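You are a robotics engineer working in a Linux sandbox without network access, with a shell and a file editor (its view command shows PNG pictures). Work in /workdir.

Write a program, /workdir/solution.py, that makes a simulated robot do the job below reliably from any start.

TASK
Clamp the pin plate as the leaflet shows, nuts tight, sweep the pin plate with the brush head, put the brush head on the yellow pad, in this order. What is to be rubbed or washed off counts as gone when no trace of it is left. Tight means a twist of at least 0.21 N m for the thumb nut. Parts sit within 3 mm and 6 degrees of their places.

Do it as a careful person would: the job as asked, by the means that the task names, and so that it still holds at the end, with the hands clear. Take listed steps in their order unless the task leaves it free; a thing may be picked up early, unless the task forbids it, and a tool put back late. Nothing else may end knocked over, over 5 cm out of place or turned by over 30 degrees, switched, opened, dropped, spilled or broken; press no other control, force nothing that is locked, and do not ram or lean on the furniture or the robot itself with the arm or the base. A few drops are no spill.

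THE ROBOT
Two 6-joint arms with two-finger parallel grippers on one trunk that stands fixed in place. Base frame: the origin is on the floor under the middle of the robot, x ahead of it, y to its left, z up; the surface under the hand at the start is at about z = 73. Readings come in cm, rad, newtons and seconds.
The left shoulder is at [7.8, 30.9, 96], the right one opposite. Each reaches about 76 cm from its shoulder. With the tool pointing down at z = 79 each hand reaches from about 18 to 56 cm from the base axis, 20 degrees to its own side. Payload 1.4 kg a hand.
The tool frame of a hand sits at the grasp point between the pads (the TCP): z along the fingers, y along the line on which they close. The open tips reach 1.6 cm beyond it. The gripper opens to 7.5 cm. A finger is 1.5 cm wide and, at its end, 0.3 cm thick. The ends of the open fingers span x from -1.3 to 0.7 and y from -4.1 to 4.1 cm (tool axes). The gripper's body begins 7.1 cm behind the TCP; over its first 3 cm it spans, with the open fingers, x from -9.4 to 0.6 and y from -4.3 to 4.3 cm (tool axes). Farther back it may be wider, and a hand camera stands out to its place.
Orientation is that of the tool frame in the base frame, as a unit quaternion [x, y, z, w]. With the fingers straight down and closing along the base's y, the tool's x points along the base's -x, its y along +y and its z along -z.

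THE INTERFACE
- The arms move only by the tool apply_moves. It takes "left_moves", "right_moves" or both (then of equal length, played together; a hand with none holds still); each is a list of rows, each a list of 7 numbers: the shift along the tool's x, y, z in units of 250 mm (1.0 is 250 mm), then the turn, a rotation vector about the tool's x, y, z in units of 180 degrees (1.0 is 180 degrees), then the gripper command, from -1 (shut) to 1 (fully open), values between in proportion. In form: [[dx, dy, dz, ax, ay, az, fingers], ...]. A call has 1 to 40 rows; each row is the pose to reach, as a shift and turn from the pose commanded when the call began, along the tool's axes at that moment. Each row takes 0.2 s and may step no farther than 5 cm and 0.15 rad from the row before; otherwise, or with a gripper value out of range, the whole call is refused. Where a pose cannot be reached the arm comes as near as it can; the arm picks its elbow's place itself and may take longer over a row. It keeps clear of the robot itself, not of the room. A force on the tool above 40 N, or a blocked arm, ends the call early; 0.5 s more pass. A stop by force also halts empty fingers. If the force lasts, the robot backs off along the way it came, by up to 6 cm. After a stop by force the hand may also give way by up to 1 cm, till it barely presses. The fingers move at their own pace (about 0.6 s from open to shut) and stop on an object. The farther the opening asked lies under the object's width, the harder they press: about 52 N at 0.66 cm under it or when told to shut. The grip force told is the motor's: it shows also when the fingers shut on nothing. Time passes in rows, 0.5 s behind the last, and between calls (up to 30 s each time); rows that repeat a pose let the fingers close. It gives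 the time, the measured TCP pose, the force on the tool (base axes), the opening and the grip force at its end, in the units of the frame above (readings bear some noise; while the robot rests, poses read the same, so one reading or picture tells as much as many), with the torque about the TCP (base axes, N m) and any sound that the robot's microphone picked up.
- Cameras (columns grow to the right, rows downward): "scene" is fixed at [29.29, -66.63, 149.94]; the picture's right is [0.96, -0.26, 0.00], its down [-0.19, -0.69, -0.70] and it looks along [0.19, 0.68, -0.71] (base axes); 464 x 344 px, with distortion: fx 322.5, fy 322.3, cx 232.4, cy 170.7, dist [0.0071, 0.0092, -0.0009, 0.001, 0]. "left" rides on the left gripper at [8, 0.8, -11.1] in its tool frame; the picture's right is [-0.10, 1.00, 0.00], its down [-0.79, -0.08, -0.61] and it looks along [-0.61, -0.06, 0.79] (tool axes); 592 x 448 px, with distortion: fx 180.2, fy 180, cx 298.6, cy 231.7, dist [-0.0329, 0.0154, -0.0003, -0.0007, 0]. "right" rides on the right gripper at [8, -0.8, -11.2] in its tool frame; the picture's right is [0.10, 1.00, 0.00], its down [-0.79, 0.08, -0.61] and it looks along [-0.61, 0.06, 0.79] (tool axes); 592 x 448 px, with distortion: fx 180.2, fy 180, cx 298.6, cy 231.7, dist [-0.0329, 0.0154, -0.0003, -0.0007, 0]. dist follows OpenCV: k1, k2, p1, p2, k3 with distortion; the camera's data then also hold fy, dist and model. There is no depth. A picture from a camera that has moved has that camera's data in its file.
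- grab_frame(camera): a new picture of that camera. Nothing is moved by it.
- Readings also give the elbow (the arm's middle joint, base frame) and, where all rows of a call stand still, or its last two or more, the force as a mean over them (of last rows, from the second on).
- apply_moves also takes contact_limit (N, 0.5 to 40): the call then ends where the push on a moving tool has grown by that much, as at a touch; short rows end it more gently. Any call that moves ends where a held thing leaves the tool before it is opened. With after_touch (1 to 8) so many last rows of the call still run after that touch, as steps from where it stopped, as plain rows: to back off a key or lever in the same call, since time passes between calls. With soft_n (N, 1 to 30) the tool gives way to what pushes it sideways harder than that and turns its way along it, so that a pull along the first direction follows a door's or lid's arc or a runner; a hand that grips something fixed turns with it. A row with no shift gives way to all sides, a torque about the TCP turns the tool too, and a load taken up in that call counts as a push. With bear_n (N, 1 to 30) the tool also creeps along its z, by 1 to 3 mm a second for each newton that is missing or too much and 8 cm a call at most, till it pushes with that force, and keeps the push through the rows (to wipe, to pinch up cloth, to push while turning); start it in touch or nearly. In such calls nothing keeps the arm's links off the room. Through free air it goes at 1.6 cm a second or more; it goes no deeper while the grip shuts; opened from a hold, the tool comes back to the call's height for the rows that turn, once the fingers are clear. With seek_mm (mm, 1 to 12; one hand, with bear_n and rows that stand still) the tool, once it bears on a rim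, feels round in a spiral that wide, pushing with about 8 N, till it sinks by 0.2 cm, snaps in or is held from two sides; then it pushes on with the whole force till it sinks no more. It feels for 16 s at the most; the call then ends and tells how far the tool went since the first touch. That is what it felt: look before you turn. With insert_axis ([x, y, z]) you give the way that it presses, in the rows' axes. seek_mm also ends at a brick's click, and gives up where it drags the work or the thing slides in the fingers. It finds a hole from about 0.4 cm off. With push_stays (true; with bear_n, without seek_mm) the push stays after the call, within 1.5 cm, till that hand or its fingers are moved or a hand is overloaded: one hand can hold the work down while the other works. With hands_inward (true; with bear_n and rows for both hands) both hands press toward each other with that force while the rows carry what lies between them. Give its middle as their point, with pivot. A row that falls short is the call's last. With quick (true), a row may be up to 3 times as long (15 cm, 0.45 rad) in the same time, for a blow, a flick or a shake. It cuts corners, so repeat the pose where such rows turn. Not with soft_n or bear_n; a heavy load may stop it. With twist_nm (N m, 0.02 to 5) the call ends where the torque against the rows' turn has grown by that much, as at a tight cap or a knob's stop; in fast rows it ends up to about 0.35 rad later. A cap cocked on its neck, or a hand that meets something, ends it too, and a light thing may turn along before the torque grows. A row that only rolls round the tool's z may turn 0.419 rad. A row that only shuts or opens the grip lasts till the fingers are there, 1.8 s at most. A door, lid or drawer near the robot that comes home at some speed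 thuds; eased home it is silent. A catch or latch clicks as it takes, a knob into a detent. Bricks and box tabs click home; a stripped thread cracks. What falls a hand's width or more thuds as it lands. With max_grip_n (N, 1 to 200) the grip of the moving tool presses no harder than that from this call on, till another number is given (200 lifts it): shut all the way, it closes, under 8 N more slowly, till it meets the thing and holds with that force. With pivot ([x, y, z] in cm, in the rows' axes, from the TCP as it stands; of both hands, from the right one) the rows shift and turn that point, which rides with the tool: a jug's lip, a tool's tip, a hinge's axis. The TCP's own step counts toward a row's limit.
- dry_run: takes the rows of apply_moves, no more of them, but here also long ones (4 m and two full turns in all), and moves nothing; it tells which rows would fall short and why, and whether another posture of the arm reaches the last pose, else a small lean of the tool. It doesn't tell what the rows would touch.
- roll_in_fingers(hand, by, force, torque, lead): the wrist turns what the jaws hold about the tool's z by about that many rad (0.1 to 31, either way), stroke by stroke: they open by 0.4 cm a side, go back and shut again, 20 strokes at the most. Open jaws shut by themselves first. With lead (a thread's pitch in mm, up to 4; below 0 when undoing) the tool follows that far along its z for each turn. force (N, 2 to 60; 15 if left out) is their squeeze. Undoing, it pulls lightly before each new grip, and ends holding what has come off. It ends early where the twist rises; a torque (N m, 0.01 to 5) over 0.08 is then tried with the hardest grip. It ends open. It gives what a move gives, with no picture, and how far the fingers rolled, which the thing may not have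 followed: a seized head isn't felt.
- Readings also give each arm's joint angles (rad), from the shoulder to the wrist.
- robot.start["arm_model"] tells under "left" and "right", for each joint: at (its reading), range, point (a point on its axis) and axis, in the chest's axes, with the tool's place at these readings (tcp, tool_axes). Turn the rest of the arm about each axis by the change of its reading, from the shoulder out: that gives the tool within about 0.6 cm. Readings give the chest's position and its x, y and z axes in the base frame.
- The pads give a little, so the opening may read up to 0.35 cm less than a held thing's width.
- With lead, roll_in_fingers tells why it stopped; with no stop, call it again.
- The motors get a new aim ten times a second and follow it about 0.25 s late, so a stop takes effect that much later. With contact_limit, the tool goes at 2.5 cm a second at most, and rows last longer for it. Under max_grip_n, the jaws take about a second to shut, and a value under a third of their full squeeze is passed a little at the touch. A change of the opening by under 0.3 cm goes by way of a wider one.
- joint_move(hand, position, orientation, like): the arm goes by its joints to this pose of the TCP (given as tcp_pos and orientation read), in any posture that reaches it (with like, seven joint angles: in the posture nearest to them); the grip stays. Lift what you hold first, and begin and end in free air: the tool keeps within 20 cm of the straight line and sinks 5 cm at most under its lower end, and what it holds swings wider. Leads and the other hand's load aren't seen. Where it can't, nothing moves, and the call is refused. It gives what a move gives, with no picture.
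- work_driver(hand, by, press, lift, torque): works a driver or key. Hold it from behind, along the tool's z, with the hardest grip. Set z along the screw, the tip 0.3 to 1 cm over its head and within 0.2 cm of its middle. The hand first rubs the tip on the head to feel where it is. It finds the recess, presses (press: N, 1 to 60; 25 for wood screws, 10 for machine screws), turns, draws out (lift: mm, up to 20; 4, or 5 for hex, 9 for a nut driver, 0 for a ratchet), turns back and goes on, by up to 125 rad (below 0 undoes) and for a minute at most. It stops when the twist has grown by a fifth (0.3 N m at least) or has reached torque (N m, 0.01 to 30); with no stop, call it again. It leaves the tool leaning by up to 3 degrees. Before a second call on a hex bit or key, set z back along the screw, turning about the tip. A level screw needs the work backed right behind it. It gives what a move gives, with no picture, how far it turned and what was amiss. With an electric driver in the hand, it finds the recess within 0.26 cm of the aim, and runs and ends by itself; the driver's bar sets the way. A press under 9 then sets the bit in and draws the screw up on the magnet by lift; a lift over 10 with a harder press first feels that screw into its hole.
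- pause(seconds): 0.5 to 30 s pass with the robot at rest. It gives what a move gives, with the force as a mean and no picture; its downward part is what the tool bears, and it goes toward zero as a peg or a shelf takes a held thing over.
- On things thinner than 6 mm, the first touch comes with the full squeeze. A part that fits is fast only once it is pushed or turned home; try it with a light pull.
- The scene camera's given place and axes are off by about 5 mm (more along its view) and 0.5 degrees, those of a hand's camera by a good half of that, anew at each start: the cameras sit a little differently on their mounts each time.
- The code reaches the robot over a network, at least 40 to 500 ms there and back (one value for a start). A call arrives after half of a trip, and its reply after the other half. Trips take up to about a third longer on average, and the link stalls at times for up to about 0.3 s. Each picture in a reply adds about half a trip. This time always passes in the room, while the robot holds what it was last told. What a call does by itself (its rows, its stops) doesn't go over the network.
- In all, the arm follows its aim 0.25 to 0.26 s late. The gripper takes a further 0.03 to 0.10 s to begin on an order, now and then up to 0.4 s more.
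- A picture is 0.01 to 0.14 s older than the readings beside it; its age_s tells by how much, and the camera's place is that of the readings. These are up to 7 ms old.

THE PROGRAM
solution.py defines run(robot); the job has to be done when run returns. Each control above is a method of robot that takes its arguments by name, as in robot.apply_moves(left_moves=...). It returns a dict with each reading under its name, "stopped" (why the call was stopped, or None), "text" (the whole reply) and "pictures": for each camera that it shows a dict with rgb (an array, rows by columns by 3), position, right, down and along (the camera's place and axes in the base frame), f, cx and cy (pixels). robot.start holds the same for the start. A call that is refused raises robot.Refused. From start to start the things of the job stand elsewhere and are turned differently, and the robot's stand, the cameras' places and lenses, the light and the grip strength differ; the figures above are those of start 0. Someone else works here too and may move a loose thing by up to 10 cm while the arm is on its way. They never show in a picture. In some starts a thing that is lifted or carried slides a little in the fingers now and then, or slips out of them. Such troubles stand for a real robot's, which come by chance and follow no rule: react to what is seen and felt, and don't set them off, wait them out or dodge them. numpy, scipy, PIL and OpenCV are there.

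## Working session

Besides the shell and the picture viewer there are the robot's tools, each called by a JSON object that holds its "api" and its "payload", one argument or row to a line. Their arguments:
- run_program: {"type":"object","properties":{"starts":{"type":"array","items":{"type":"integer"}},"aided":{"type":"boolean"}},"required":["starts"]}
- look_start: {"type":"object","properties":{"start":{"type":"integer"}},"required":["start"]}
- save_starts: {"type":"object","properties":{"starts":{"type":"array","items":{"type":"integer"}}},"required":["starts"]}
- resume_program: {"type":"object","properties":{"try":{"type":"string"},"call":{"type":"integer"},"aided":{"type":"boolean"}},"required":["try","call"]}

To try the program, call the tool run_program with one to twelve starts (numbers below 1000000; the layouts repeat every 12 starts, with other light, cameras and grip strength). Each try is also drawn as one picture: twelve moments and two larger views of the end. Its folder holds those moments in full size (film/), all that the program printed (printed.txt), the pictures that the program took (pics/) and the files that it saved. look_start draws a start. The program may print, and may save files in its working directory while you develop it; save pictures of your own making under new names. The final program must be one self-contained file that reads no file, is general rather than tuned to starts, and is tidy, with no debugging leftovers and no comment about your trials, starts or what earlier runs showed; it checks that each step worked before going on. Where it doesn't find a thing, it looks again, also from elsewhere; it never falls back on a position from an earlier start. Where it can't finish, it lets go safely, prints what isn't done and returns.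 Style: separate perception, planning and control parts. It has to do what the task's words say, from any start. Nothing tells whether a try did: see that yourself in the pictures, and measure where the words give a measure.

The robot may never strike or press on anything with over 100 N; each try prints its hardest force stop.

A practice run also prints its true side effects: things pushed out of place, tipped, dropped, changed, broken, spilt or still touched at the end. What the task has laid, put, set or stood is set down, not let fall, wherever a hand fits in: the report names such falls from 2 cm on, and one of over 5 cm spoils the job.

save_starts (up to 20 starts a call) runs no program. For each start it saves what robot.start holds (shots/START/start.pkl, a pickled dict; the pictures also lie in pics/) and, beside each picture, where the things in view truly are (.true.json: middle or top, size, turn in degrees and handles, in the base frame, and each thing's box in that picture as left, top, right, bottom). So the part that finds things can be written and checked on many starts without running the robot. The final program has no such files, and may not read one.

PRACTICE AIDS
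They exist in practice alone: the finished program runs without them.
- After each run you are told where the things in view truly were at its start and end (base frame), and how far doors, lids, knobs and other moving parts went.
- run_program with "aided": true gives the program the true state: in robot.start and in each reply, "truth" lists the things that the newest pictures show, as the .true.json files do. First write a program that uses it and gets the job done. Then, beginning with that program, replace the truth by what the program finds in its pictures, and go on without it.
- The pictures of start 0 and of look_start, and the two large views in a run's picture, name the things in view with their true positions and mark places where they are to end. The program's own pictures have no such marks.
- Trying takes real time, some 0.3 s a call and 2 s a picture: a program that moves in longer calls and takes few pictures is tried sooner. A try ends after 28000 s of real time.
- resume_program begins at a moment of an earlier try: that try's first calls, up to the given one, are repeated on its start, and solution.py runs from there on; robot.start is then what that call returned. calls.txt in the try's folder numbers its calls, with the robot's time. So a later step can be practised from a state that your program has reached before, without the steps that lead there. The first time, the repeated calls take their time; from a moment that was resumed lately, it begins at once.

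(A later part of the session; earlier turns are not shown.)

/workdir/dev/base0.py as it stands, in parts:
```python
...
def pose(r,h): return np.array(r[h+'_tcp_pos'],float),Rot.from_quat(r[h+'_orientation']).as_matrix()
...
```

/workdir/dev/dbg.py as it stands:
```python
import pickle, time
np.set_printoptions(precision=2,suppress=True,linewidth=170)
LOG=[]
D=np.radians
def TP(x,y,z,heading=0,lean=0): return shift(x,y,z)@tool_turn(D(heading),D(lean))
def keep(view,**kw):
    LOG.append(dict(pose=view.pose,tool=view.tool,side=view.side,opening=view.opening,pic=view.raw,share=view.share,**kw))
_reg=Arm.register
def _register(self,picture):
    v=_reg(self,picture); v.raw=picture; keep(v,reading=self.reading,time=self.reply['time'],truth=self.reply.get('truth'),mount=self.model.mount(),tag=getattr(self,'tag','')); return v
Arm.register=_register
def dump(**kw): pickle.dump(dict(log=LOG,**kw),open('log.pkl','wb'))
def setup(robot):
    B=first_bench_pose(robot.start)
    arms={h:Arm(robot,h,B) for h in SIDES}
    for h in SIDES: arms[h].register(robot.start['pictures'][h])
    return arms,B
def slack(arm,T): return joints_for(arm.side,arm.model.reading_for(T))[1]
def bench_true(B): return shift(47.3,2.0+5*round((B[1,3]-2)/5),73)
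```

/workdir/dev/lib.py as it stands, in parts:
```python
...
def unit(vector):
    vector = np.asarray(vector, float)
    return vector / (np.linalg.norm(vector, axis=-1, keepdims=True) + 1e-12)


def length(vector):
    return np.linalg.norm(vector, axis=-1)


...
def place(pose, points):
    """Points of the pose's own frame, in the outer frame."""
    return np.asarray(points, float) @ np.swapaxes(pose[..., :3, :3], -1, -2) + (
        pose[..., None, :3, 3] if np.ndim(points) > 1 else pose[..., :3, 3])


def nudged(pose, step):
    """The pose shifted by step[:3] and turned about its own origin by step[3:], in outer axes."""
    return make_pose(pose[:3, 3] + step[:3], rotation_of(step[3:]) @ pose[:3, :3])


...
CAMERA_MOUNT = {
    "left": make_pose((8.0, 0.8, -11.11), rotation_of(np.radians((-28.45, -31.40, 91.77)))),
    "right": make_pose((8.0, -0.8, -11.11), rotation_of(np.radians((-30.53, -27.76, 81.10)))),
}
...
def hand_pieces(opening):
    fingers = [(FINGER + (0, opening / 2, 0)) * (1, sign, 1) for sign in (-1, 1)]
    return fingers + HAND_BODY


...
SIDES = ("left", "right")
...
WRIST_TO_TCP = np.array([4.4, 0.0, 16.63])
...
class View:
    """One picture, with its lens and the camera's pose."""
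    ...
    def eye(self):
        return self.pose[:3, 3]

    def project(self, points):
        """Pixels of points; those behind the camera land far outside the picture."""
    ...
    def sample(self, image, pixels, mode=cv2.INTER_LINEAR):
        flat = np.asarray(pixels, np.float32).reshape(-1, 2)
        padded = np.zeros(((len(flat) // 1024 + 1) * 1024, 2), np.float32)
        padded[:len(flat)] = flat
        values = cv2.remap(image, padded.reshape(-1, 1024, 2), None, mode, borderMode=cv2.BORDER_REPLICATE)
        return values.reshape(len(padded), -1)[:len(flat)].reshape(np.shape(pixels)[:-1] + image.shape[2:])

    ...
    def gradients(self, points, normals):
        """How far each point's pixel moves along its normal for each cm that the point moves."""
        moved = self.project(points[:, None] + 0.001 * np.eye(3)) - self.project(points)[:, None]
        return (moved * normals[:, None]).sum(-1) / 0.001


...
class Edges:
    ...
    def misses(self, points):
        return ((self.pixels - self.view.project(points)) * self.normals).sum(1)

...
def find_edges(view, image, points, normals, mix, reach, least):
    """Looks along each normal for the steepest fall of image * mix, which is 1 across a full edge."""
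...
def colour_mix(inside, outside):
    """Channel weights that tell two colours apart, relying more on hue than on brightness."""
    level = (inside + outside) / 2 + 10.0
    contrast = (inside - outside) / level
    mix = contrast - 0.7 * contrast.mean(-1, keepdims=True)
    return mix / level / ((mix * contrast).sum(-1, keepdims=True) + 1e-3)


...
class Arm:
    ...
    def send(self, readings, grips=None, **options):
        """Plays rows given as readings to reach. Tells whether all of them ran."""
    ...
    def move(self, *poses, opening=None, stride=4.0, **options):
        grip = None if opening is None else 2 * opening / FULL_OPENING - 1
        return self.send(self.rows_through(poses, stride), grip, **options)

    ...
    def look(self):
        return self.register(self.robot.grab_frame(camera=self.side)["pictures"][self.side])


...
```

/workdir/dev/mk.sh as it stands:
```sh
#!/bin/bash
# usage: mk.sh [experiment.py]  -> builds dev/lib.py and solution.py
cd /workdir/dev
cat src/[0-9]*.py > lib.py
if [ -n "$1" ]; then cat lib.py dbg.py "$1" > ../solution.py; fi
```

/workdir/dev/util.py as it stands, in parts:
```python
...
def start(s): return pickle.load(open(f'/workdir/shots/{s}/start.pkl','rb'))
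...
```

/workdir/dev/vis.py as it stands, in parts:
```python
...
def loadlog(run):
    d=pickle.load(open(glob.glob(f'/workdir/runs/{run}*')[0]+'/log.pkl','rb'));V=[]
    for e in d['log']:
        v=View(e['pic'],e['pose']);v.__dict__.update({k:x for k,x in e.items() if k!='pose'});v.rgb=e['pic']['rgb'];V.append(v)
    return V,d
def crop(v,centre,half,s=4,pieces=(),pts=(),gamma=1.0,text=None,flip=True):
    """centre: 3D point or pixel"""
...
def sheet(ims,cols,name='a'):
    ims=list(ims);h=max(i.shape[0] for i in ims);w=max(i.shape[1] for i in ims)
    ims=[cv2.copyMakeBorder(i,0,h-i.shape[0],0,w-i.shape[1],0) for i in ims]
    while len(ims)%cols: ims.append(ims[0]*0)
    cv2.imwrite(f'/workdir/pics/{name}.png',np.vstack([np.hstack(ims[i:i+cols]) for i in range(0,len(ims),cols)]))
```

View /workdir/pics/a.png

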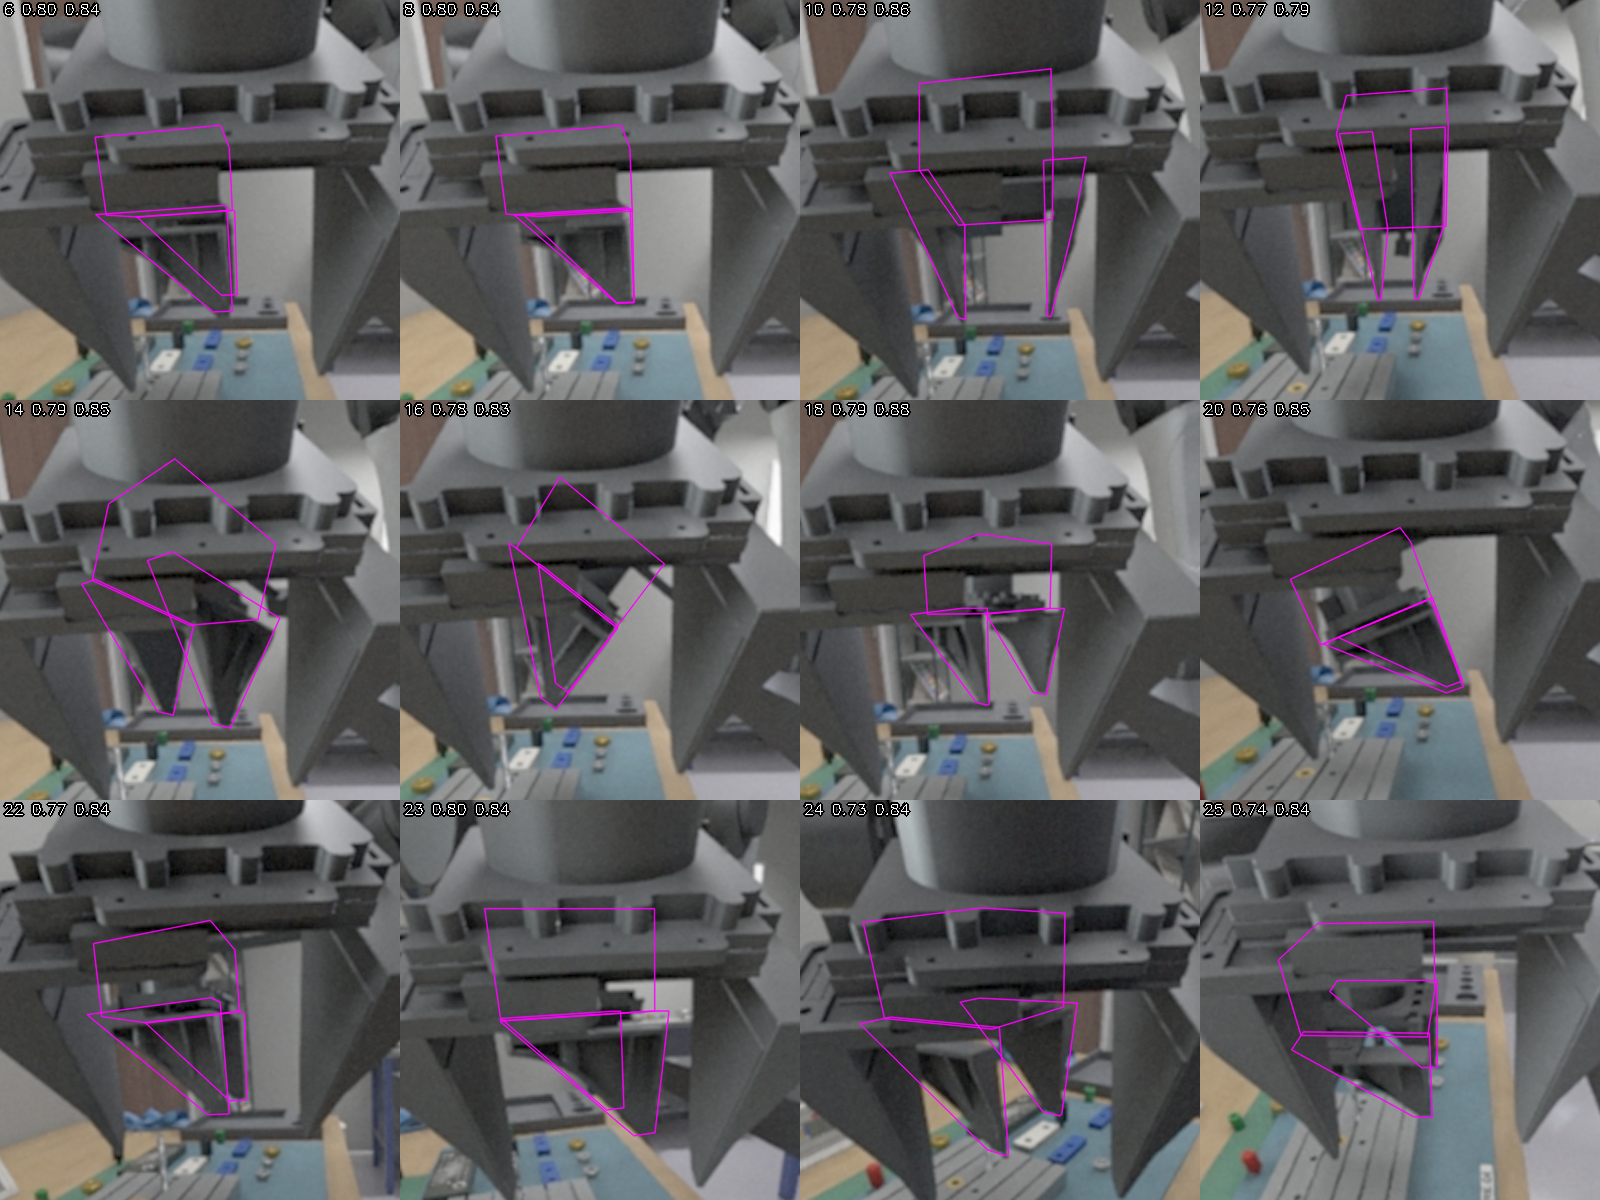

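```bash
cd /workdir/dev; cat > e1.py <<'EOF'
def run(robot):
    arms,B=setup(robot);L,R=arms['left'],arms['right']
    def go(a,T,op=None):
        s=slack(a,T)
        if s<.03: print('unreachable',a.side,T[:3,3],s); return False
        ok=a.move(T,opening=op); return True
    go(R,TP(-10,-14,22,10,0));R.look()
    go(L,TP(-10,30,24,-30,10));L.look()
    go(L,TP(-3,17,22,-45,35),0);L.look()
    for T,op in [(TP(-12,-4,14,0,0),7.5),(TP(-12,0,14,90,20),7.5),(TP(-12,0,14,90,50),3),(TP(-8,-2,14,0,50),7.5),(TP(-14,-6,14,-65,0),7.5),(TP(-16,-4,13,0,-20),2)]:
        if go(R,T,op): R.send([R.command]*3);R.look();L.look()
    go(R,TP(-10,-24,22,10,0),7.5)
    for a,y in((R,-1),(L,1)):
        go(a,TP(-6,y*22,20,-y*20,10),7.5)
        go(a,TP(-4,y*5,14,-y*60,-5));a.tag='fingers'
        for op in(7.5,5,3,1.4,0):
            a.send([a.command]*5,2*op/7.5-1);a.look();print(op,a.opening)
        go(a,TP(-10,y*28,22,0,0),7.5)
    dump()
EOF
./mk.sh e1.py
```

```text
(no output)
```

{"api": "run_program", "payload": {
  "starts": [4,17,22],
  "aided": true
}}

```text
start 4: the program ran to its end; ended at 55 s after 56 calls; force stops 0; side effects: none; picture: runs/010_start4/film.png
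truly, at the start (base frame, cm): locating pin middle [60.5, 11.3, 75.6], turned 172.0 degrees; locating pin middle [65.7, 18.2, 74.8], turned 68.0 degrees; rest button middle [58.5, 15.9, 75.0], turned -71.0 degrees; rest button middle [51.0, 43.3, 75.0], turned -36.0 degrees; stop pin middle [40.9, 42.7, 75.7], turned -35.0 degrees; stop pin middle [59.1, -0.2, 75.7], turned -124.0 degrees; pin plate middle [56.5, -24.8, 74.7], turned -90.0 degrees; heel post middle [48.1, -27.4, 76.3], turned -95.0 degrees; buffer sleeve middle [66.1, -8.7, 74.3], turned 121.0 degrees; strap clamp middle [43.1, -20.4, 74.4], turned 90.0 degrees; thick washer middle [37.4, -19.0, 74.8], turned -90.0 degrees; heel post middle [65.1, -27.1, 75.5], turned -54.0 degrees; buffer sleeve middle [48.8, -39.1, 75.1], turned 120.0 degrees; strap clamp middle [43.1, -33.1, 74.4], turned -90.0 degrees; thick washer middle [37.4, -24.5, 74.8], turned -90.0 degrees; thumb nut middle [37.4, -30.0, 74.6], turned -90.0 degrees
truly, at the end (base frame, cm): locating pin middle [60.5, 11.3, 75.6], turned 172.0 degrees; locating pin middle [65.7, 18.2, 74.8], turned 68.0 degrees; rest button middle [58.5, 15.9, 75.0], turned -71.0 degrees; rest button middle [51.0, 43.3, 75.0], turned -36.0 degrees; stop pin middle [40.9, 42.7, 75.7], turned -35.0 degrees; stop pin middle [59.1, -0.2, 75.7], turned -124.0 degrees; pin plate middle [56.5, -24.8, 74.7], turned -90.0 degrees; heel post middle [48.1, -27.4, 76.3], turned -95.0 degrees; buffer sleeve middle [66.1, -8.7, 74.3], turned 121.0 degrees; strap clamp middle [43.1, -20.4, 74.4], turned 90.0 degrees; thick washer middle [37.4, -19.0, 74.8], turned -90.0 degrees; heel post middle [65.1, -27.1, 75.5], turned -54.0 degrees; buffer sleeve middle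 [48.8, -39.1, 75.1], turned 120.0 degrees; strap clamp middle [43.1, -33.1, 74.4], turned -90.0 degrees; thick washer middle [37.4, -24.5, 74.8], turned -90.0 degrees; thumb nut middle [37.4, -30.0, 74.6], turned -90.0 degrees
unreachable right [-4. -5. 14.] -0.09041830937932575
7.5 7.46
5 4.96
3 2.95
1.4 1.36
0 0.0
7.5 7.5
5 5.0
3 3.0
1.4 1.4
0 0.0

start 17: the program ran to its end; ended at 60 s after 55 calls; force stops 0; side effects: none; picture: runs/010_start17/film.png
truly, at the start (base frame, cm): locating pin middle [52.2, 29.3, 74.5], turned 93.0 degrees; locating pin middle [48.5, 20.4, 75.6], turned -111.0 degrees; rest button middle [65.0, 19.9, 74.2], turned -45.0 degrees; rest button middle [59.1, 15.7, 75.0], turned 88.0 degrees; stop pin middle [59.3, 7.0, 75.7], turned -1.0 degrees; stop pin middle [64.8, 5.4, 74.9], turned -14.0 degrees; pin plate middle [56.5, -24.8, 74.7], turned -90.0 degrees; heel post middle [49.0, -19.0, 76.4], turned -90.0 degrees; buffer sleeve middle [47.7, -32.6, 75.1], turned -132.0 degrees; strap clamp middle [43.1, -20.4, 74.4], turned 90.0 degrees; thick washer middle [37.4, -19.0, 74.8], turned -90.0 degrees; heel post middle [50.0, -29.2, 74.9], turned 177.0 degrees; buffer sleeve middle [58.3, -35.3, 75.1], turned 13.0 degrees; strap clamp middle [64.0, -34.2, 73.6], turned -93.0 degrees; thick washer middle [37.4, -24.5, 74.8], turned -90.0 degrees; thumb nut middle [37.4, -30.0, 74.6], turned -90.0 degrees
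truly, at the end (base frame, cm): locating pin middle [52.2, 29.3, 74.5], turned 93.0 degrees; locating pin middle [48.5, 20.4, 75.6], turned -111.0 degrees; rest button middle [65.0, 19.9, 74.2], turned -45.0 degrees; rest button middle [59.1, 15.7, 75.0], turned 88.0 degrees; stop pin middle [59.3, 7.0, 75.7], turned -1.0 degrees; stop pin middle [64.8, 5.4, 74.9], turned -14.0 degrees; pin plate middle [56.5, -24.8, 74.7], turned -90.0 degrees; heel post middle [49.0, -19.0, 76.4], turned -90.0 degrees; buffer sleeve middle [47.7, -32.6, 75.1], turned -132.0 degrees; strap clamp middle [43.1, -20.4, 74.4], turned 90.0 degrees; thick washer middle [37.4, -19.0, 74.8], turned -90.0 degrees; heel post middle [50.0, -29.2, 74.9], turned 177.0 degrees; buffer sleeve middle [58.3, -35.3, 75.1], turned 13.0 degrees; strap clamp middle [64.0, -34.2, 73.6], turned -93.0 degrees; thick washer middle [37.4, -24.5, 74.8], turned -90.0 degrees; thumb nut middle [37.4, -30.0, 74.6], turned -90.0 degrees
unreachable right [-4. -5. 14.] -0.05338423368690837
7.5 7.5
5 5.0
3 3.0
1.4 1.41
0 0.0
unreachable left [-4.  5. 14.] -0.0723133972725265
7.5 7.5
5 5.0
3 3.0
1.4 1.41
0 0.0

start 22: the program ran to its end; ended at 63 s after 56 calls; force stops 0; side effects: none; picture: runs/010_start22/film.png
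truly, at the start (base frame, cm): locating pin middle [54.5, 24.5, 75.6], turned -85.0 degrees; locating pin middle [50.3, 30.7, 75.6], turned 149.0 degrees; rest button middle [62.6, 26.0, 74.2], turned 120.0 degrees; rest button middle [51.3, 42.0, 75.0], turned 167.0 degrees; stop pin middle [44.6, 42.4, 75.7], turned -132.0 degrees; stop pin middle [52.8, 35.1, 75.7], turned 123.0 degrees; pin plate middle [56.5, -24.8, 74.7], turned -90.0 degrees; heel post middle [61.7, -0.7, 75.5], turned 88.0 degrees; buffer sleeve middle [48.1, -33.0, 75.1], turned -24.0 degrees; strap clamp middle [43.1, -20.4, 74.4], turned 90.0 degrees; thick washer middle [37.4, -19.0, 74.8], turned -90.0 degrees; heel post middle [48.7, -29.0, 74.9], turned -3.0 degrees; buffer sleeve middle [60.1, -36.2, 75.1], turned 126.0 degrees; strap clamp middle [43.1, -33.1, 74.4], turned -90.0 degrees; thick washer middle [37.4, -24.5, 74.8], turned -90.0 degrees; thumb nut middle [37.4, -30.0, 74.6], turned -90.0 degrees
truly, at the end (base frame, cm): locating pin middle [54.5, 24.5, 75.6], turned -85.0 degrees; locating pin middle [50.3, 30.7, 75.6], turned 149.0 degrees; rest button middle [62.6, 26.0, 74.2], turned 120.0 degrees; rest button middle [51.3, 42.0, 75.0], turned 167.0 degrees; stop pin middle [44.6, 42.4, 75.7], turned -132.0 degrees; stop pin middle [52.8, 35.1, 75.7], turned 123.0 degrees; pin plate middle [56.5, -24.8, 74.7], turned -90.0 degrees; heel post middle [61.7, -0.7, 75.5], turned 88.0 degrees; buffer sleeve middle [48.1, -33.0, 75.1], turned -24.0 degrees; strap clamp middle [43.1, -20.4, 74.4], turned 90.0 degrees; thick washer middle [37.4, -19.0, 74.8], turned -90.0 degrees; heel post middle [48.7, -29.0, 74.9], turned -3.0 degrees; buffer sleeve middle [60.1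, -36.2, 75.1], turned 126.0 degrees; strap clamp middle [43.1, -33.1, 74.4], turned -90.0 degrees; thick washer middle [37.4, -24.5, 74.8], turned -90.0 degrees; thumb nut middle [37.4, -30.0, 74.6], turned -90.0 degrees
unreachable right [-4. -5. 14.] -0.2824746591235572
7.5 7.49
5 5.02
3 3.0
1.4 1.39
0 0.0
7.5 7.46
5 4.95
3 2.97
1.4 1.35
0 0.0
```

```bash
cd /workdir/dev; cat > t.py <<'EOF'
from vis import *
V,d=loadlog('010_start22');ims=[];R=None
for i,v in enumerate(V):
    if v.side=='right':R=v
    elif 4<i<18:
        ims.append(crop(v,place(R.tool,(-2,0,-12)),(140,130),2,[place(R.tool,p) for p in hand_pieces(R.opening)],pts=[R.eye,place(R.tool,-WRIST_TO_TCP)],gamma=.6,text=f'{i} {v.share:.2f} {R.share:.2f}'))
sheet(ims,3)
ims=[]
for v in V:
    if v.tag=='fingers':
        v.pose=CAMERA_MOUNT[v.side]
        ims.append(crop(v,(0,0,-1),(80,50),3,hand_pieces(v.opening),gamma=.6))
sheet(ims[:10:2]+ims[9:10],3,'b')
EOF
OMP_NUM_THREADS=1 python t.py
```

```text
(no output)
```

View /workdir/pics/a.png

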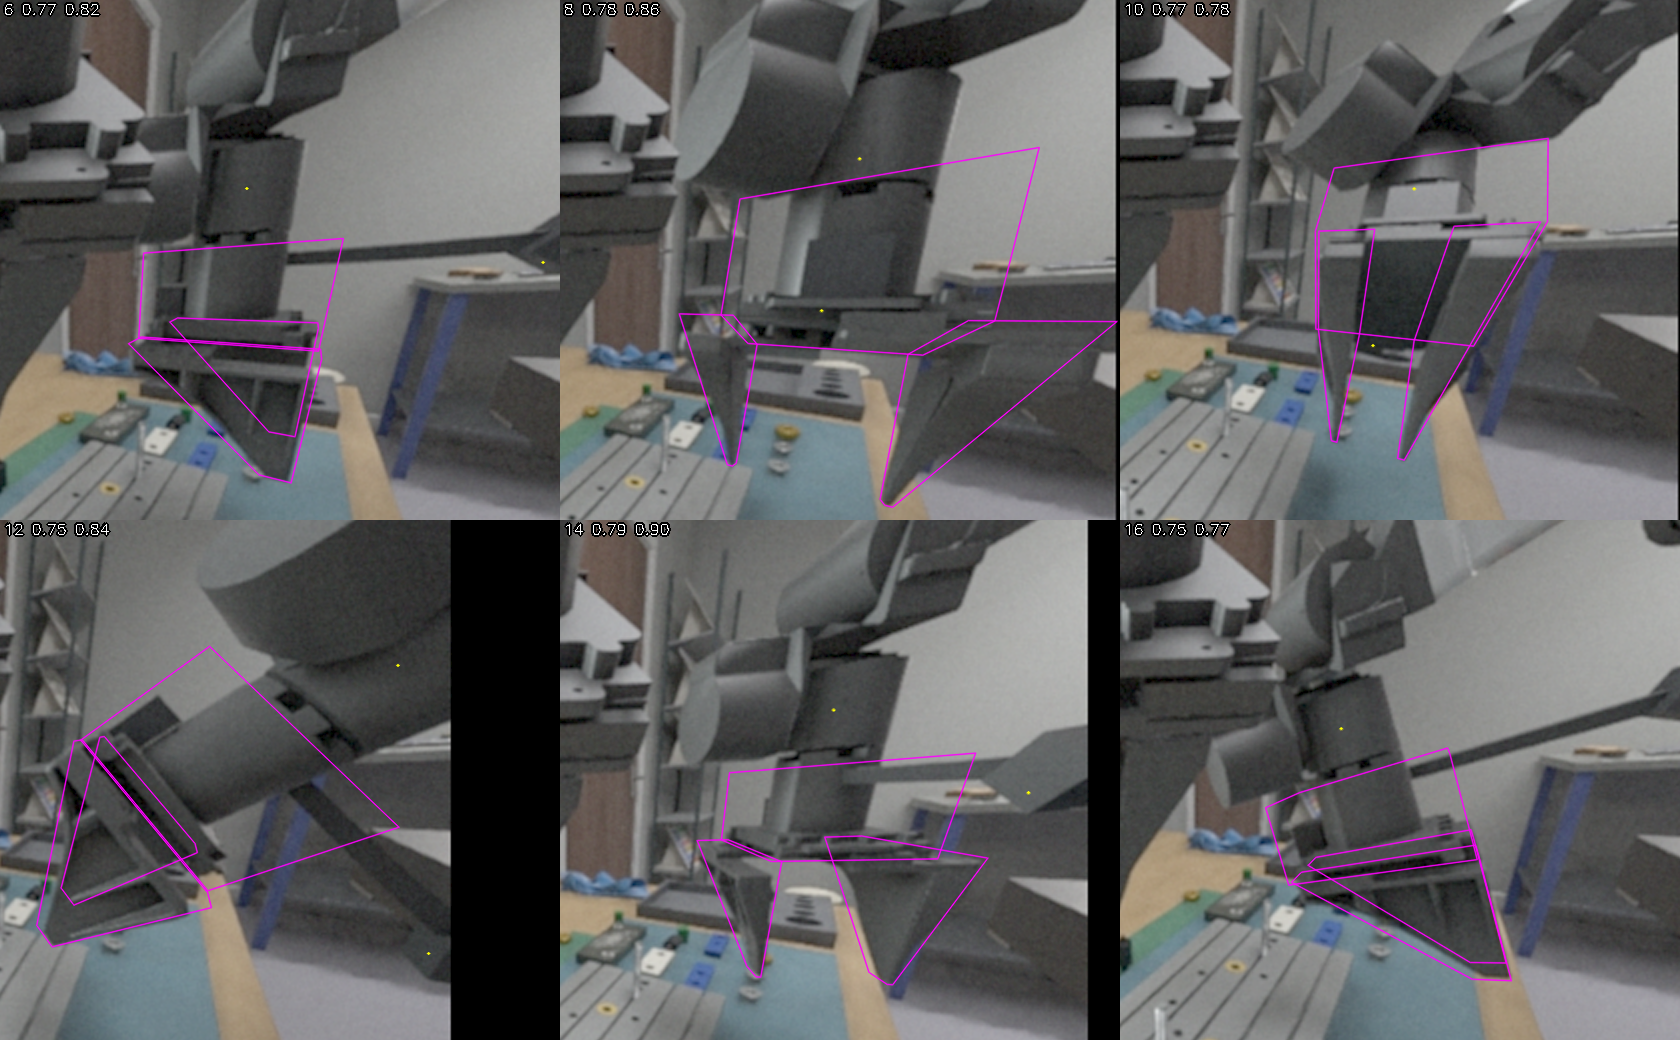

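View /workdir/pics/b.png

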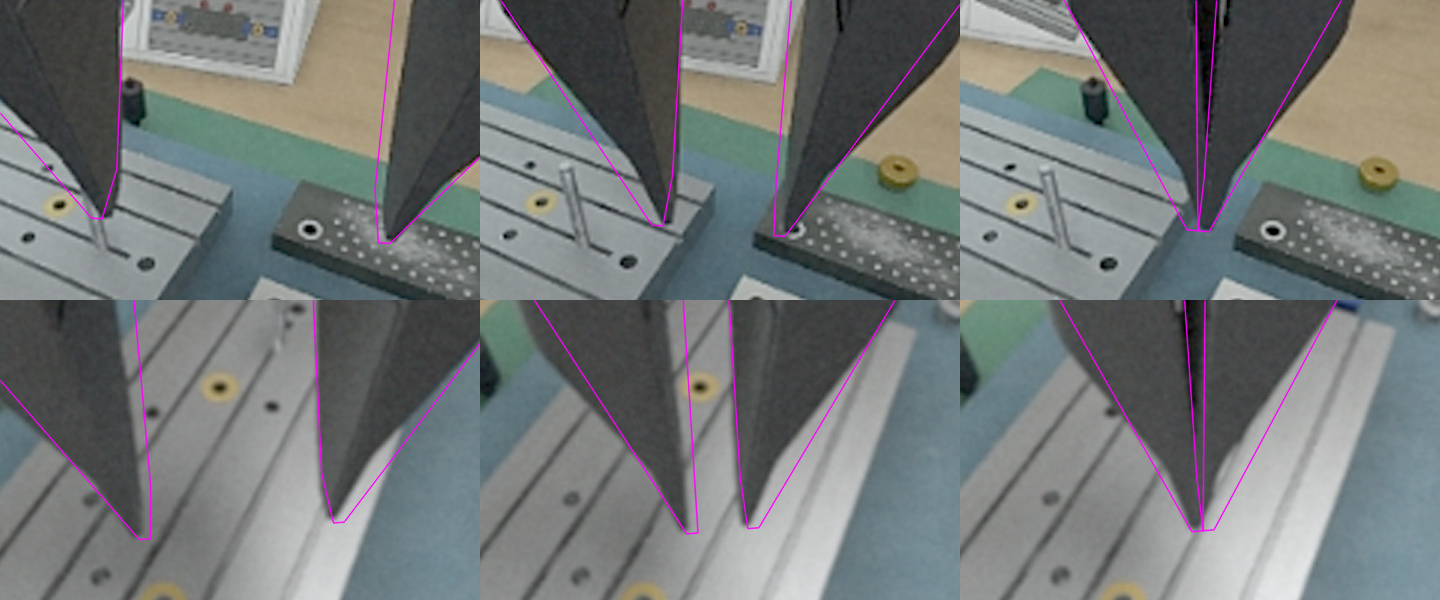

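```bash
cd /workdir/dev; cat > src/42_outline.py <<'EOF'
def silhouette(view, pieces, spacing=1.5):
    """Points on the outline of a union of convex pieces, and its outward normals in the picture."""
    hulls, points, normals, owners = [], [], [], []
    for k, piece in enumerate(pieces):
        pixels = view.project(piece)
        order = cv2.convexHull(pixels.astype(np.float32), returnPoints=False)[:, 0]
        following = np.roll(order, -1)
        sides = pixels[following] - pixels[order]
        outward = unit(sides[:, ::-1] * (1, -1))
        hulls.append((outward, (outward * pixels[order]).sum(1)))
        ends = np.r_[0, np.cumsum(length(sides))]
        count = int(np.clip(ends[-1] / spacing, 8, 150))
        walked = np.interp((np.arange(count) + 0.5) * ends[-1] / count, ends, np.arange(len(ends)))
        side = np.minimum(walked.astype(int), len(order) - 1)
        share = (walked - side)[:, None]
        points.append(piece[order[side]] * (1 - share) + piece[following[side]] * share)
        normals.append(outward[side])
        owners.append(np.full(count, k))
    points, normals, owners = np.vstack(points), np.vstack(normals), np.concatenate(owners)
    probes = view.project(points) + 1.0 * normals
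    free = np.ones(len(points), bool)
    for k, (outward, limits) in enumerate(hulls):
        free &= (owners == k) | ((probes @ outward.T - limits).max(1) > 0)
    return points[free], normals[free]


def match_outline(view, points, normals, reach, depth=2.0):
    """Edges near an outline, between the colours that the picture has on its two sides."""
    pixels = view.project(points)
    inside = view.sample(view.image, pixels - depth * normals)
    outside = view.sample(view.image, pixels + (reach + 1) * normals)
    clear = length((inside - outside) / (inside + outside + 20)) > 0.08
    mix = colour_mix(inside[clear], outside[clear])
    return find_edges(view, view.image, points[clear], normals[clear], mix, reach, 0.15)


EOF
./mk.sh
cat > fitshape.py <<'EOF'
from vis import *
def bary(pieces,pts):
    """express outline points as combos of the vertices (nearest edge between 2 verts)"""
    allv=np.vstack(pieces);own=np.concatenate([[k]*len(p) for k,p in enumerate(pieces)])
    I,J=np.nonzero((own[:,None]==own[None])&(np.arange(len(own))[:,None]<np.arange(len(own))[None]))
    a=allv[I];d=allv[J]-a;dd=(d*d).sum(1)+1e-12
    t=np.clip((pts@d.T-(a*d).sum(1))/dd,0,1)
    e=(pts*pts).sum(1)[:,None]-2*pts@a.T+(a*a).sum(1)-2*t*(pts@d.T-(a*d).sum(1))+t*t*dd
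    k=e.argmin(1);return I[k],J[k],t[np.arange(len(pts)),k][:,None]
def param_jac(fn,p,keys,pts):
    base=fn(p);I,J,t=bary(base,pts);v0=np.vstack(base);out=[]
    for k in keys:
        dv=(np.vstack(fn({**p,k:p[k]+1e-3}))-v0)/1e-3;out.append(dv[I]*(1-t)+dv[J]*t)
    return np.array(out)
EOF
cat > fithand.py <<'EOF'
from fitshape import *
from util import start
P=dict(z0=1.55,n0=.6,f0=-.6,t0=.25,z1=-.3,n1=.65,f1=-2.1,t1=.55,z2=-5.6,n2=.7,f2=-7.0,t2=2.7,y0=0.,y2=0.)
def finger(p):
    lv=lambda i,y:[(x,t,p['z%d'%i]) for x in(p['n%d'%i],p['f%d'%i]) for t in(y,p['t%d'%i])]
    return [np.array(lv(0,p['y0'])+lv(1,p['y0'])),np.array(lv(1,p['y0'])+lv(2,p['y2']))]
def fingers(p,op): return [(f+(0,op/2,0))*(1,s,1) for s in(-1,1) for f in finger(p)]
groups=[]
for s in list(range(24))+[1007,50003]:
    st=start(s)
    for h in SIDES:
        v=View(st['pictures'][h]);v.opening=st[h+'_opening'];v.rgb=st['pictures'][h]['rgb'];groups.append([h,np.zeros(6),[v],[]])
for run in('010_start4','010_start17','010_start22','009'):
    V,d=loadlog(run)
    for h in SIDES: groups.append([h,np.zeros(6),[v for v in V if v.side==h and (v.tag=='fingers' or h=='right')],[]])
keys=list(P);P0=dict(P)
for it,reach in enumerate([6,5,4,3,2,2,1.5,1.5,1.5]):
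    H=np.eye(len(keys))/.5**2;g=np.array([P0[k]-P[k] for k in keys])/.5**2;keep=[];allr=[]
    for h,x,vs,_ in groups:
        pri=np.diag([1/.12**2]*3+[1/.003**2]*3);A=pri.copy();a=-pri@x;B=np.zeros((6,len(keys)))
        for v in vs:
            v.pose=nudged(CAMERA_MOUNT[h],x);pts,n=silhouette(v,fingers(P,v.opening),2)
            ok=pts[:,2]>-4.5;pts,n=pts[ok],n[ok]
            out=v.sample(v.image,v.project(pts)+(reach+1)*n);ins=np.median(v.sample(v.image,v.project(pts)-4*n),0)
            ok=out.sum(1)>ins.sum()*1.6
            e=find_edges(v,v.image,pts[ok],n[ok],np.ones((1,3))/(ins.sum()-out[ok].sum(1,keepdims=True)),reach,.12)
            r=e.misses(e.points);G=v.gradients(e.points,e.normals);J=-np.c_[G,np.cross(e.points-v.eye,G)]
            K=(param_jac(lambda p:fingers(p,v.opening),P,keys,e.points)*G).sum(-1).T
            w=1/(1+(r/(reach*.4))**2)**2/(reach*.5)**2/max(1,len(vs)/4);allr.append(r)
            A+=J.T@(J*w[:,None]);a+=J.T@(w*r);B+=J.T@(K*w[:,None]);H+=K.T@(K*w[:,None]);g+=K.T@(w*r)
        Ai=np.linalg.inv(A);H-=B.T@Ai@B;g-=B.T@Ai@a;keep.append((Ai,B,a))
    d=np.linalg.solve(H,g)*(it>0)
    for k,x in zip(keys,d): P[k]+=x
    for G_,(Ai,B,a) in zip(groups,keep): G_[1]=G_[1]+Ai@(a-B@d)
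    print(reach,np.median(np.abs(np.concatenate(allr))),{k:round(float(v),2) for k,v in P.items()})
print(np.sqrt(np.diag(np.linalg.inv(H))))
X=np.array([g[1] for g in groups])*[1,1,1,57,57,57];print(X[0::2].mean(0),X[1::2].mean(0),X.std(0));print(X[[8,9,52,53,58,59]])
ims=[]
for h,x,vs,_ in groups[:3]+groups[52:57]:
    v=vs[len(vs)//2];ims.append(crop(v,(0,0,-1),(70,50),3,fingers(P,v.opening),gamma=.6))
V,d=loadlog('010_start22')
for i,v in enumerate(V):
    if v.side=='right':R=v
    elif i in(6,10,12,16):
        ims.append(crop(v,place(R.tool,(-2,0,-3)),(70,50),3,[place(R.tool,p) for p in fingers(P,R.opening)],gamma=.6))
sheet(ims,4)
EOF
OMP_NUM_THREADS=1 python fithand.py
```

```text
6 1.9051449269869956 {'z0': 1.55, 'n0': 0.6, 'f0': -0.6, 't0': 0.25, 'z1': -0.3, 'n1': 0.65, 'f1': -2.1, 't1': 0.55, 'z2': -5.6, 'n2': 0.7, 'f2': -7.0, 't2': 2.7, 'y0': 0.0, 'y2': 0.0}
5 1.0805768306810908 {'z0': 1.53, 'n0': 0.64, 'f0': -0.58, 't0': 0.28, 'z1': -0.35, 'n1': 0.61, 'f1': -2.05, 't1': 0.56, 'z2': -5.69, 'n2': 0.74, 'f2': -6.95, 't2': 2.54, 'y0': -0.0, 'y2': 0.19}
4 0.525609121727705 {'z0': 1.53, 'n0': 0.65, 'f0': -0.54, 't0': 0.28, 'z1': -0.35, 'n1': 0.55, 'f1': -2.06, 't1': 0.59, 'z2': -5.41, 'n2': 0.75, 'f2': -7.21, 't2': 2.38, 'y0': -0.01, 'y2': 0.41}
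3 0.3285906847614094 {'z0': 1.53, 'n0': 0.65, 'f0': -0.53, 't0': 0.28, 'z1': -0.35, 'n1': 0.5, 'f1': -2.06, 't1': 0.63, 'z2': -5.38, 'n2': 0.77, 'f2': -7.14, 't2': 2.33, 'y0': -0.01, 'y2': 0.44}
2 0.19784938425673315 {'z0': 1.53, 'n0': 0.64, 'f0': -0.53, 't0': 0.28, 'z1': -0.37, 'n1': 0.45, 'f1': -2.07, 't1': 0.67, 'z2': -5.38, 'n2': 0.8, 'f2': -7.11, 't2': 2.31, 'y0': -0.0, 'y2': 0.44}
2 0.1583733987811184 {'z0': 1.53, 'n0': 0.64, 'f0': -0.52, 't0': 0.28, 'z1': -0.38, 'n1': 0.42, 'f1': -2.07, 't1': 0.7, 'z2': -5.39, 'n2': 0.8, 'f2': -7.12, 't2': 2.31, 'y0': -0.0, 'y2': 0.44}
1.5 0.13131048440552973 {'z0': 1.53, 'n0': 0.64, 'f0': -0.53, 't0': 0.28, 'z1': -0.38, 'n1': 0.4, 'f1': -2.08, 't1': 0.72, 'z2': -5.4, 'n2': 0.81, 'f2': -7.12, 't2': 2.31, 'y0': -0.0, 'y2': 0.44}
1.5 0.1217436342858798 {'z0': 1.53, 'n0': 0.64, 'f0': -0.53, 't0': 0.28, 'z1': -0.39, 'n1': 0.39, 'f1': -2.09, 't1': 0.74, 'z2': -5.4, 'n2': 0.81, 'f2': -7.14, 't2': 2.32, 'y0': -0.0, 'y2': 0.44}
1.5 0.11944607652568247 {'z0': 1.53, 'n0': 0.64, 'f0': -0.53, 't0': 0.28, 'z1': -0.39, 'n1': 0.39, 'f1': -2.09, 't1': 0.75, 'z2': -5.4, 'n2': 0.8, 'f2': -7.14, 't2': 2.32, 'y0': -0.0, 'y2': 0.45}
[0.02 0.02 0.03 0.01 0.03 0.02 0.03 0.01 0.34 0.04 0.34 0.11 0.   0.03]
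[-0.    0.03 -0.02 -0.03 -0.01 -0.01] [ 0.    0.06  0.02 -0.04 -0.   -0.01] [0.2  0.12 0.24 0.09 0.07 0.08]
[[ 0.08  0.09 -0.07 -0.05  0.03 -0.03]
 [ 0.26  0.13 -0.15  0.04  0.09 -0.11]
 [ 0.07  0.1  -0.03 -0.03  0.05 -0.04]
 [ 0.45  0.12 -0.61 -0.18 -0.04 -0.05]
 [ 0.    0.    0.    0.    0.    0.  ]
 [ 0.46  0.12 -0.63 -0.19 -0.07 -0.04]]
```

View /workdir/pics/a.png

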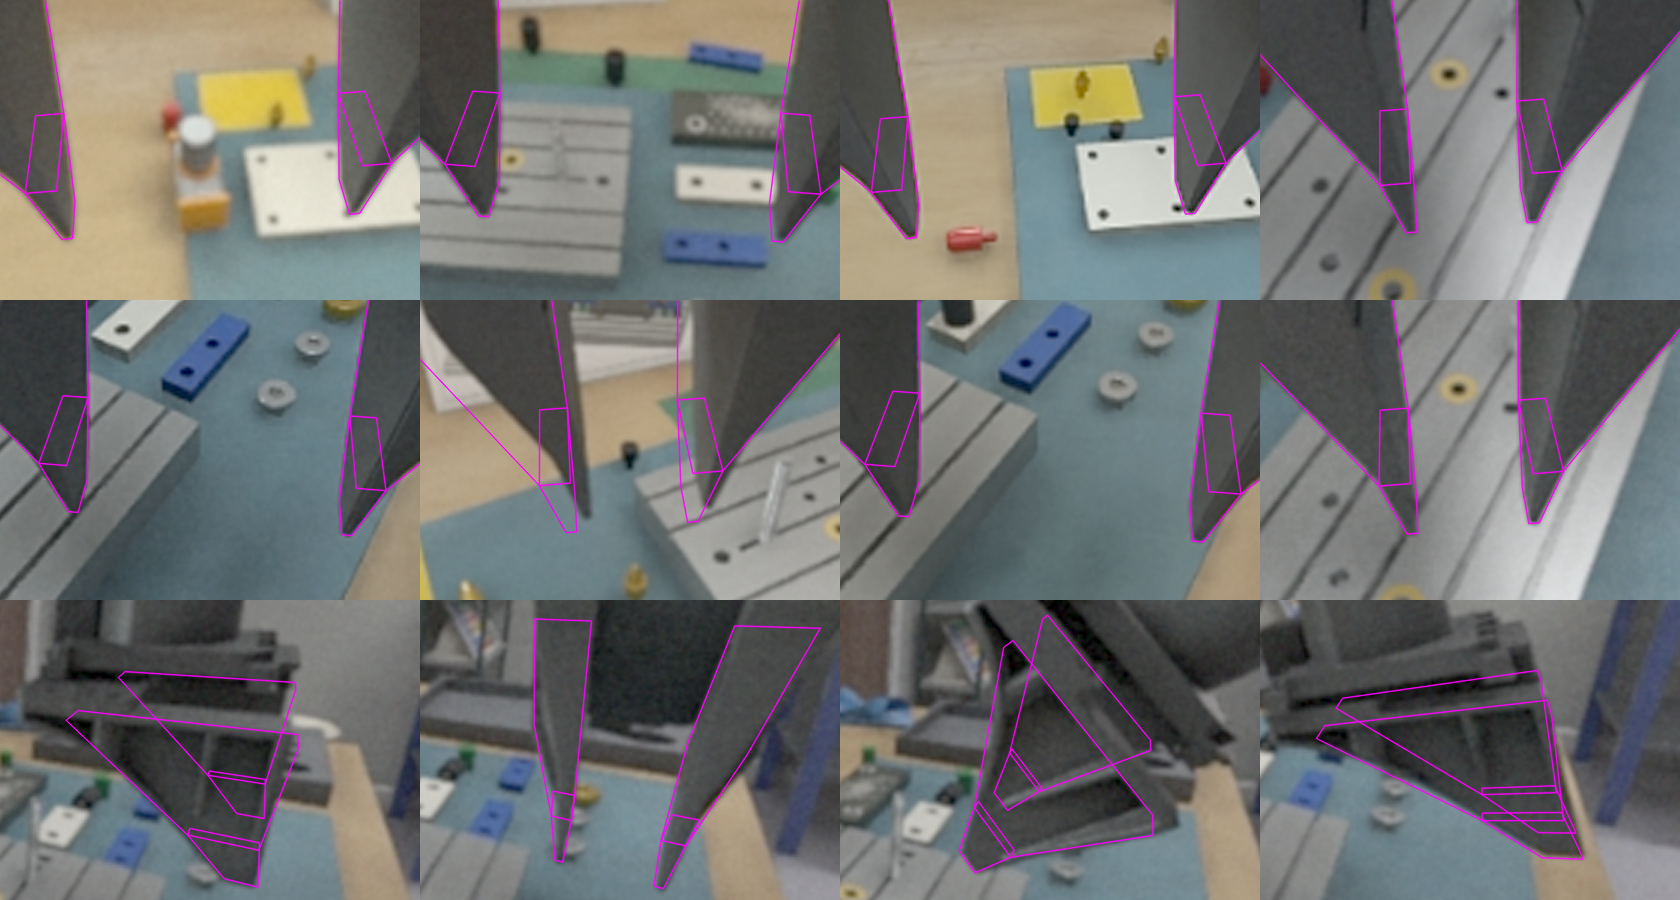

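```bash
cd /workdir/dev; python - <<'EOF'
s=open('fithand.py').read()
s=s.replace("keys=list(P);P0=dict(P)","""P={'z0': 1.55, 'n0': 0.64, 'f0': -0.53, 't0': 0.28, 'z1': -0.38, 'n1': 0.65, 'f1': -2.08, 't1': 0.6, 'z2': -5.4, 'n2': 0.81, 'f2': -7.12, 't2': 2.31, 'y0': -0.0, 'y2': 0.44}
groups=[g for g in groups if g[2]]
for g in groups:
    v=g[2][0];v.pose=CAMERA_MOUNT[g[0]];pts,n=silhouette(v,fingers(P,v.opening),2);ok=pts[:,2]>-3;px=v.project(pts[ok]);n=n[ok]
    L=np.log(v.image.sum(2)+20);sh=np.array(list(itertools.product(range(-12,13),repeat=2)))
    sc=np.clip(v.sample(L,px+sh[:,None]+1.5*n)-v.sample(L,px+sh[:,None]-1.5*n),-.5,.5).mean(1);b=sh[sc.argmax()]
    g[1][:3]=-v.pose[:3,:2]@b*13.5/180
keys=list(P);P0=dict(P)""")
s=s.replace("[6,5,4,3,2,2,1.5,1.5,1.5]","[4,3,2,2,1.5,1.5,1.5,1.5,1.5,1.5,1.5,1.5]")
s=s.replace("pri=np.diag([1/.12**2]*3+[1/.003**2]*3);","Rm=np.kron(np.eye(2),CAMERA_MOUNT[h][:3,:3]);pri=Rm@np.diag(1/np.array([.2,.2,.4,.005,.005,.005])**2)@Rm.T;")
s=s.replace("/(reach*.5)**2/max","/(reach*.25)**2/max")
s=s.replace("print(X[[8,9,52,53,58,59]])","print(X[[8,9,52,53,58,34,35,54,55,44,45,56,57]]);print(np.array([g[1][:3]@CAMERA_MOUNT[g[0]][:3,:3] for g in groups[:52]]).std(0))")
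open('fithand.py','w').write(s)
EOF
OMP_NUM_THREADS=1 python fithand.py
```

```text
4 0.6744424055610259 {'z0': 1.55, 'n0': 0.64, 'f0': -0.53, 't0': 0.28, 'z1': -0.38, 'n1': 0.65, 'f1': -2.08, 't1': 0.6, 'z2': -5.4, 'n2': 0.81, 'f2': -7.12, 't2': 2.31, 'y0': -0.0, 'y2': 0.44}
3 0.3012900700039065 {'z0': 1.55, 'n0': 0.6, 'f0': -0.58, 't0': 0.3, 'z1': -0.39, 'n1': 0.51, 'f1': -2.14, 't1': 0.62, 'z2': -5.03, 'n2': 0.78, 'f2': -6.77, 't2': 2.15, 'y0': 0.0, 'y2': 0.4}
2 0.15276025969518633 {'z0': 1.57, 'n0': 0.59, 'f0': -0.58, 't0': 0.3, 'z1': -0.38, 'n1': 0.44, 'f1': -2.15, 't1': 0.67, 'z2': -4.89, 'n2': 0.78, 'f2': -6.65, 't2': 2.1, 'y0': 0.0, 'y2': 0.39}
2 0.13001217083721484 {'z0': 1.57, 'n0': 0.6, 'f0': -0.58, 't0': 0.29, 'z1': -0.37, 'n1': 0.4, 'f1': -2.14, 't1': 0.7, 'z2': -5.0, 'n2': 0.78, 'f2': -6.77, 't2': 2.14, 'y0': 0.0, 'y2': 0.41}
1.5 0.11171750408513037 {'z0': 1.58, 'n0': 0.59, 'f0': -0.58, 't0': 0.29, 'z1': -0.37, 'n1': 0.38, 'f1': -2.15, 't1': 0.72, 'z2': -5.06, 'n2': 0.78, 'f2': -6.84, 't2': 2.17, 'y0': 0.01, 'y2': 0.41}
1.5 0.10776104726717142 {'z0': 1.58, 'n0': 0.59, 'f0': -0.58, 't0': 0.29, 'z1': -0.37, 'n1': 0.36, 'f1': -2.15, 't1': 0.73, 'z2': -5.09, 'n2': 0.78, 'f2': -6.88, 't2': 2.19, 'y0': 0.01, 'y2': 0.42}
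1.5 0.10731618844837292 {'z0': 1.58, 'n0': 0.59, 'f0': -0.58, 't0': 0.29, 'z1': -0.37, 'n1': 0.36, 'f1': -2.15, 't1': 0.74, 'z2': -5.11, 'n2': 0.78, 'f2': -6.89, 't2': 2.2, 'y0': 0.01, 'y2': 0.42}
1.5 0.10831578377975354 {'z0': 1.58, 'n0': 0.59, 'f0': -0.58, 't0': 0.29, 'z1': -0.38, 'n1': 0.35, 'f1': -2.16, 't1': 0.75, 'z2': -5.12, 'n2': 0.77, 'f2': -6.92, 't2': 2.22, 'y0': 0.01, 'y2': 0.42}
1.5 0.10689936747956996 {'z0': 1.58, 'n0': 0.59, 'f0': -0.58, 't0': 0.29, 'z1': -0.38, 'n1': 0.35, 'f1': -2.16, 't1': 0.75, 'z2': -5.12, 'n2': 0.77, 'f2': -6.93, 't2': 2.22, 'y0': 0.01, 'y2': 0.43}
1.5 0.10669246986727712 {'z0': 1.58, 'n0': 0.59, 'f0': -0.58, 't0': 0.29, 'z1': -0.39, 'n1': 0.35, 'f1': -2.16, 't1': 0.76, 'z2': -5.13, 'n2': 0.76, 'f2': -6.95, 't2': 2.23, 'y0': 0.01, 'y2': 0.43}
1.5 0.1062164660174749 {'z0': 1.57, 'n0': 0.59, 'f0': -0.58, 't0': 0.29, 'z1': -0.4, 'n1': 0.35, 'f1': -2.17, 't1': 0.76, 'z2': -5.14, 'n2': 0.76, 'f2': -6.97, 't2': 2.24, 'y0': 0.01, 'y2': 0.43}
1.5 0.106776963191154 {'z0': 1.57, 'n0': 0.59, 'f0': -0.59, 't0': 0.29, 'z1': -0.41, 'n1': 0.35, 'f1': -2.17, 't1': 0.76, 'z2': -5.13, 'n2': 0.75, 'f2': -6.97, 't2': 2.24, 'y0': 0.0, 'y2': 0.43}
[0.04 0.04 0.04 0.   0.04 0.04 0.04 0.01 0.34 0.05 0.34 0.11 0.   0.03]
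[ 0.    0.04 -0.02 -0.1  -0.03 -0.06] [ 0.    0.04  0.01 -0.08 -0.08 -0.01] [0.23 0.15 0.31 0.14 0.15 0.13]
[[ 0.04  0.07 -0.08 -0.1   0.13 -0.1 ]
 [ 0.45  0.13 -0.64 -0.17 -0.1   0.01]
 [ 0.04  0.07 -0.02 -0.09  0.09 -0.11]
 [ 0.44  0.1  -0.63 -0.23 -0.04 -0.07]
 [ 0.45  0.11 -0.64 -0.21 -0.08 -0.03]
 [ 0.15  0.36  0.11 -0.42  0.05 -0.14]
 [-0.32 -0.    0.24 -0.05  0.04 -0.02]
 [ 0.13  0.41  0.12 -0.29  0.15  0.01]
 [-0.34  0.03  0.22  0.03  0.23  0.09]
 [-0.09 -0.19  0.13  0.03  0.01  0.12]
 [ 0.05  0.16 -0.15 -0.26 -0.16  0.08]
 [-0.1  -0.17  0.17  0.04  0.05  0.2 ]
 [ 0.04  0.21 -0.15 -0.13 -0.05  0.18]]
[0.15 0.15 0.35]
```

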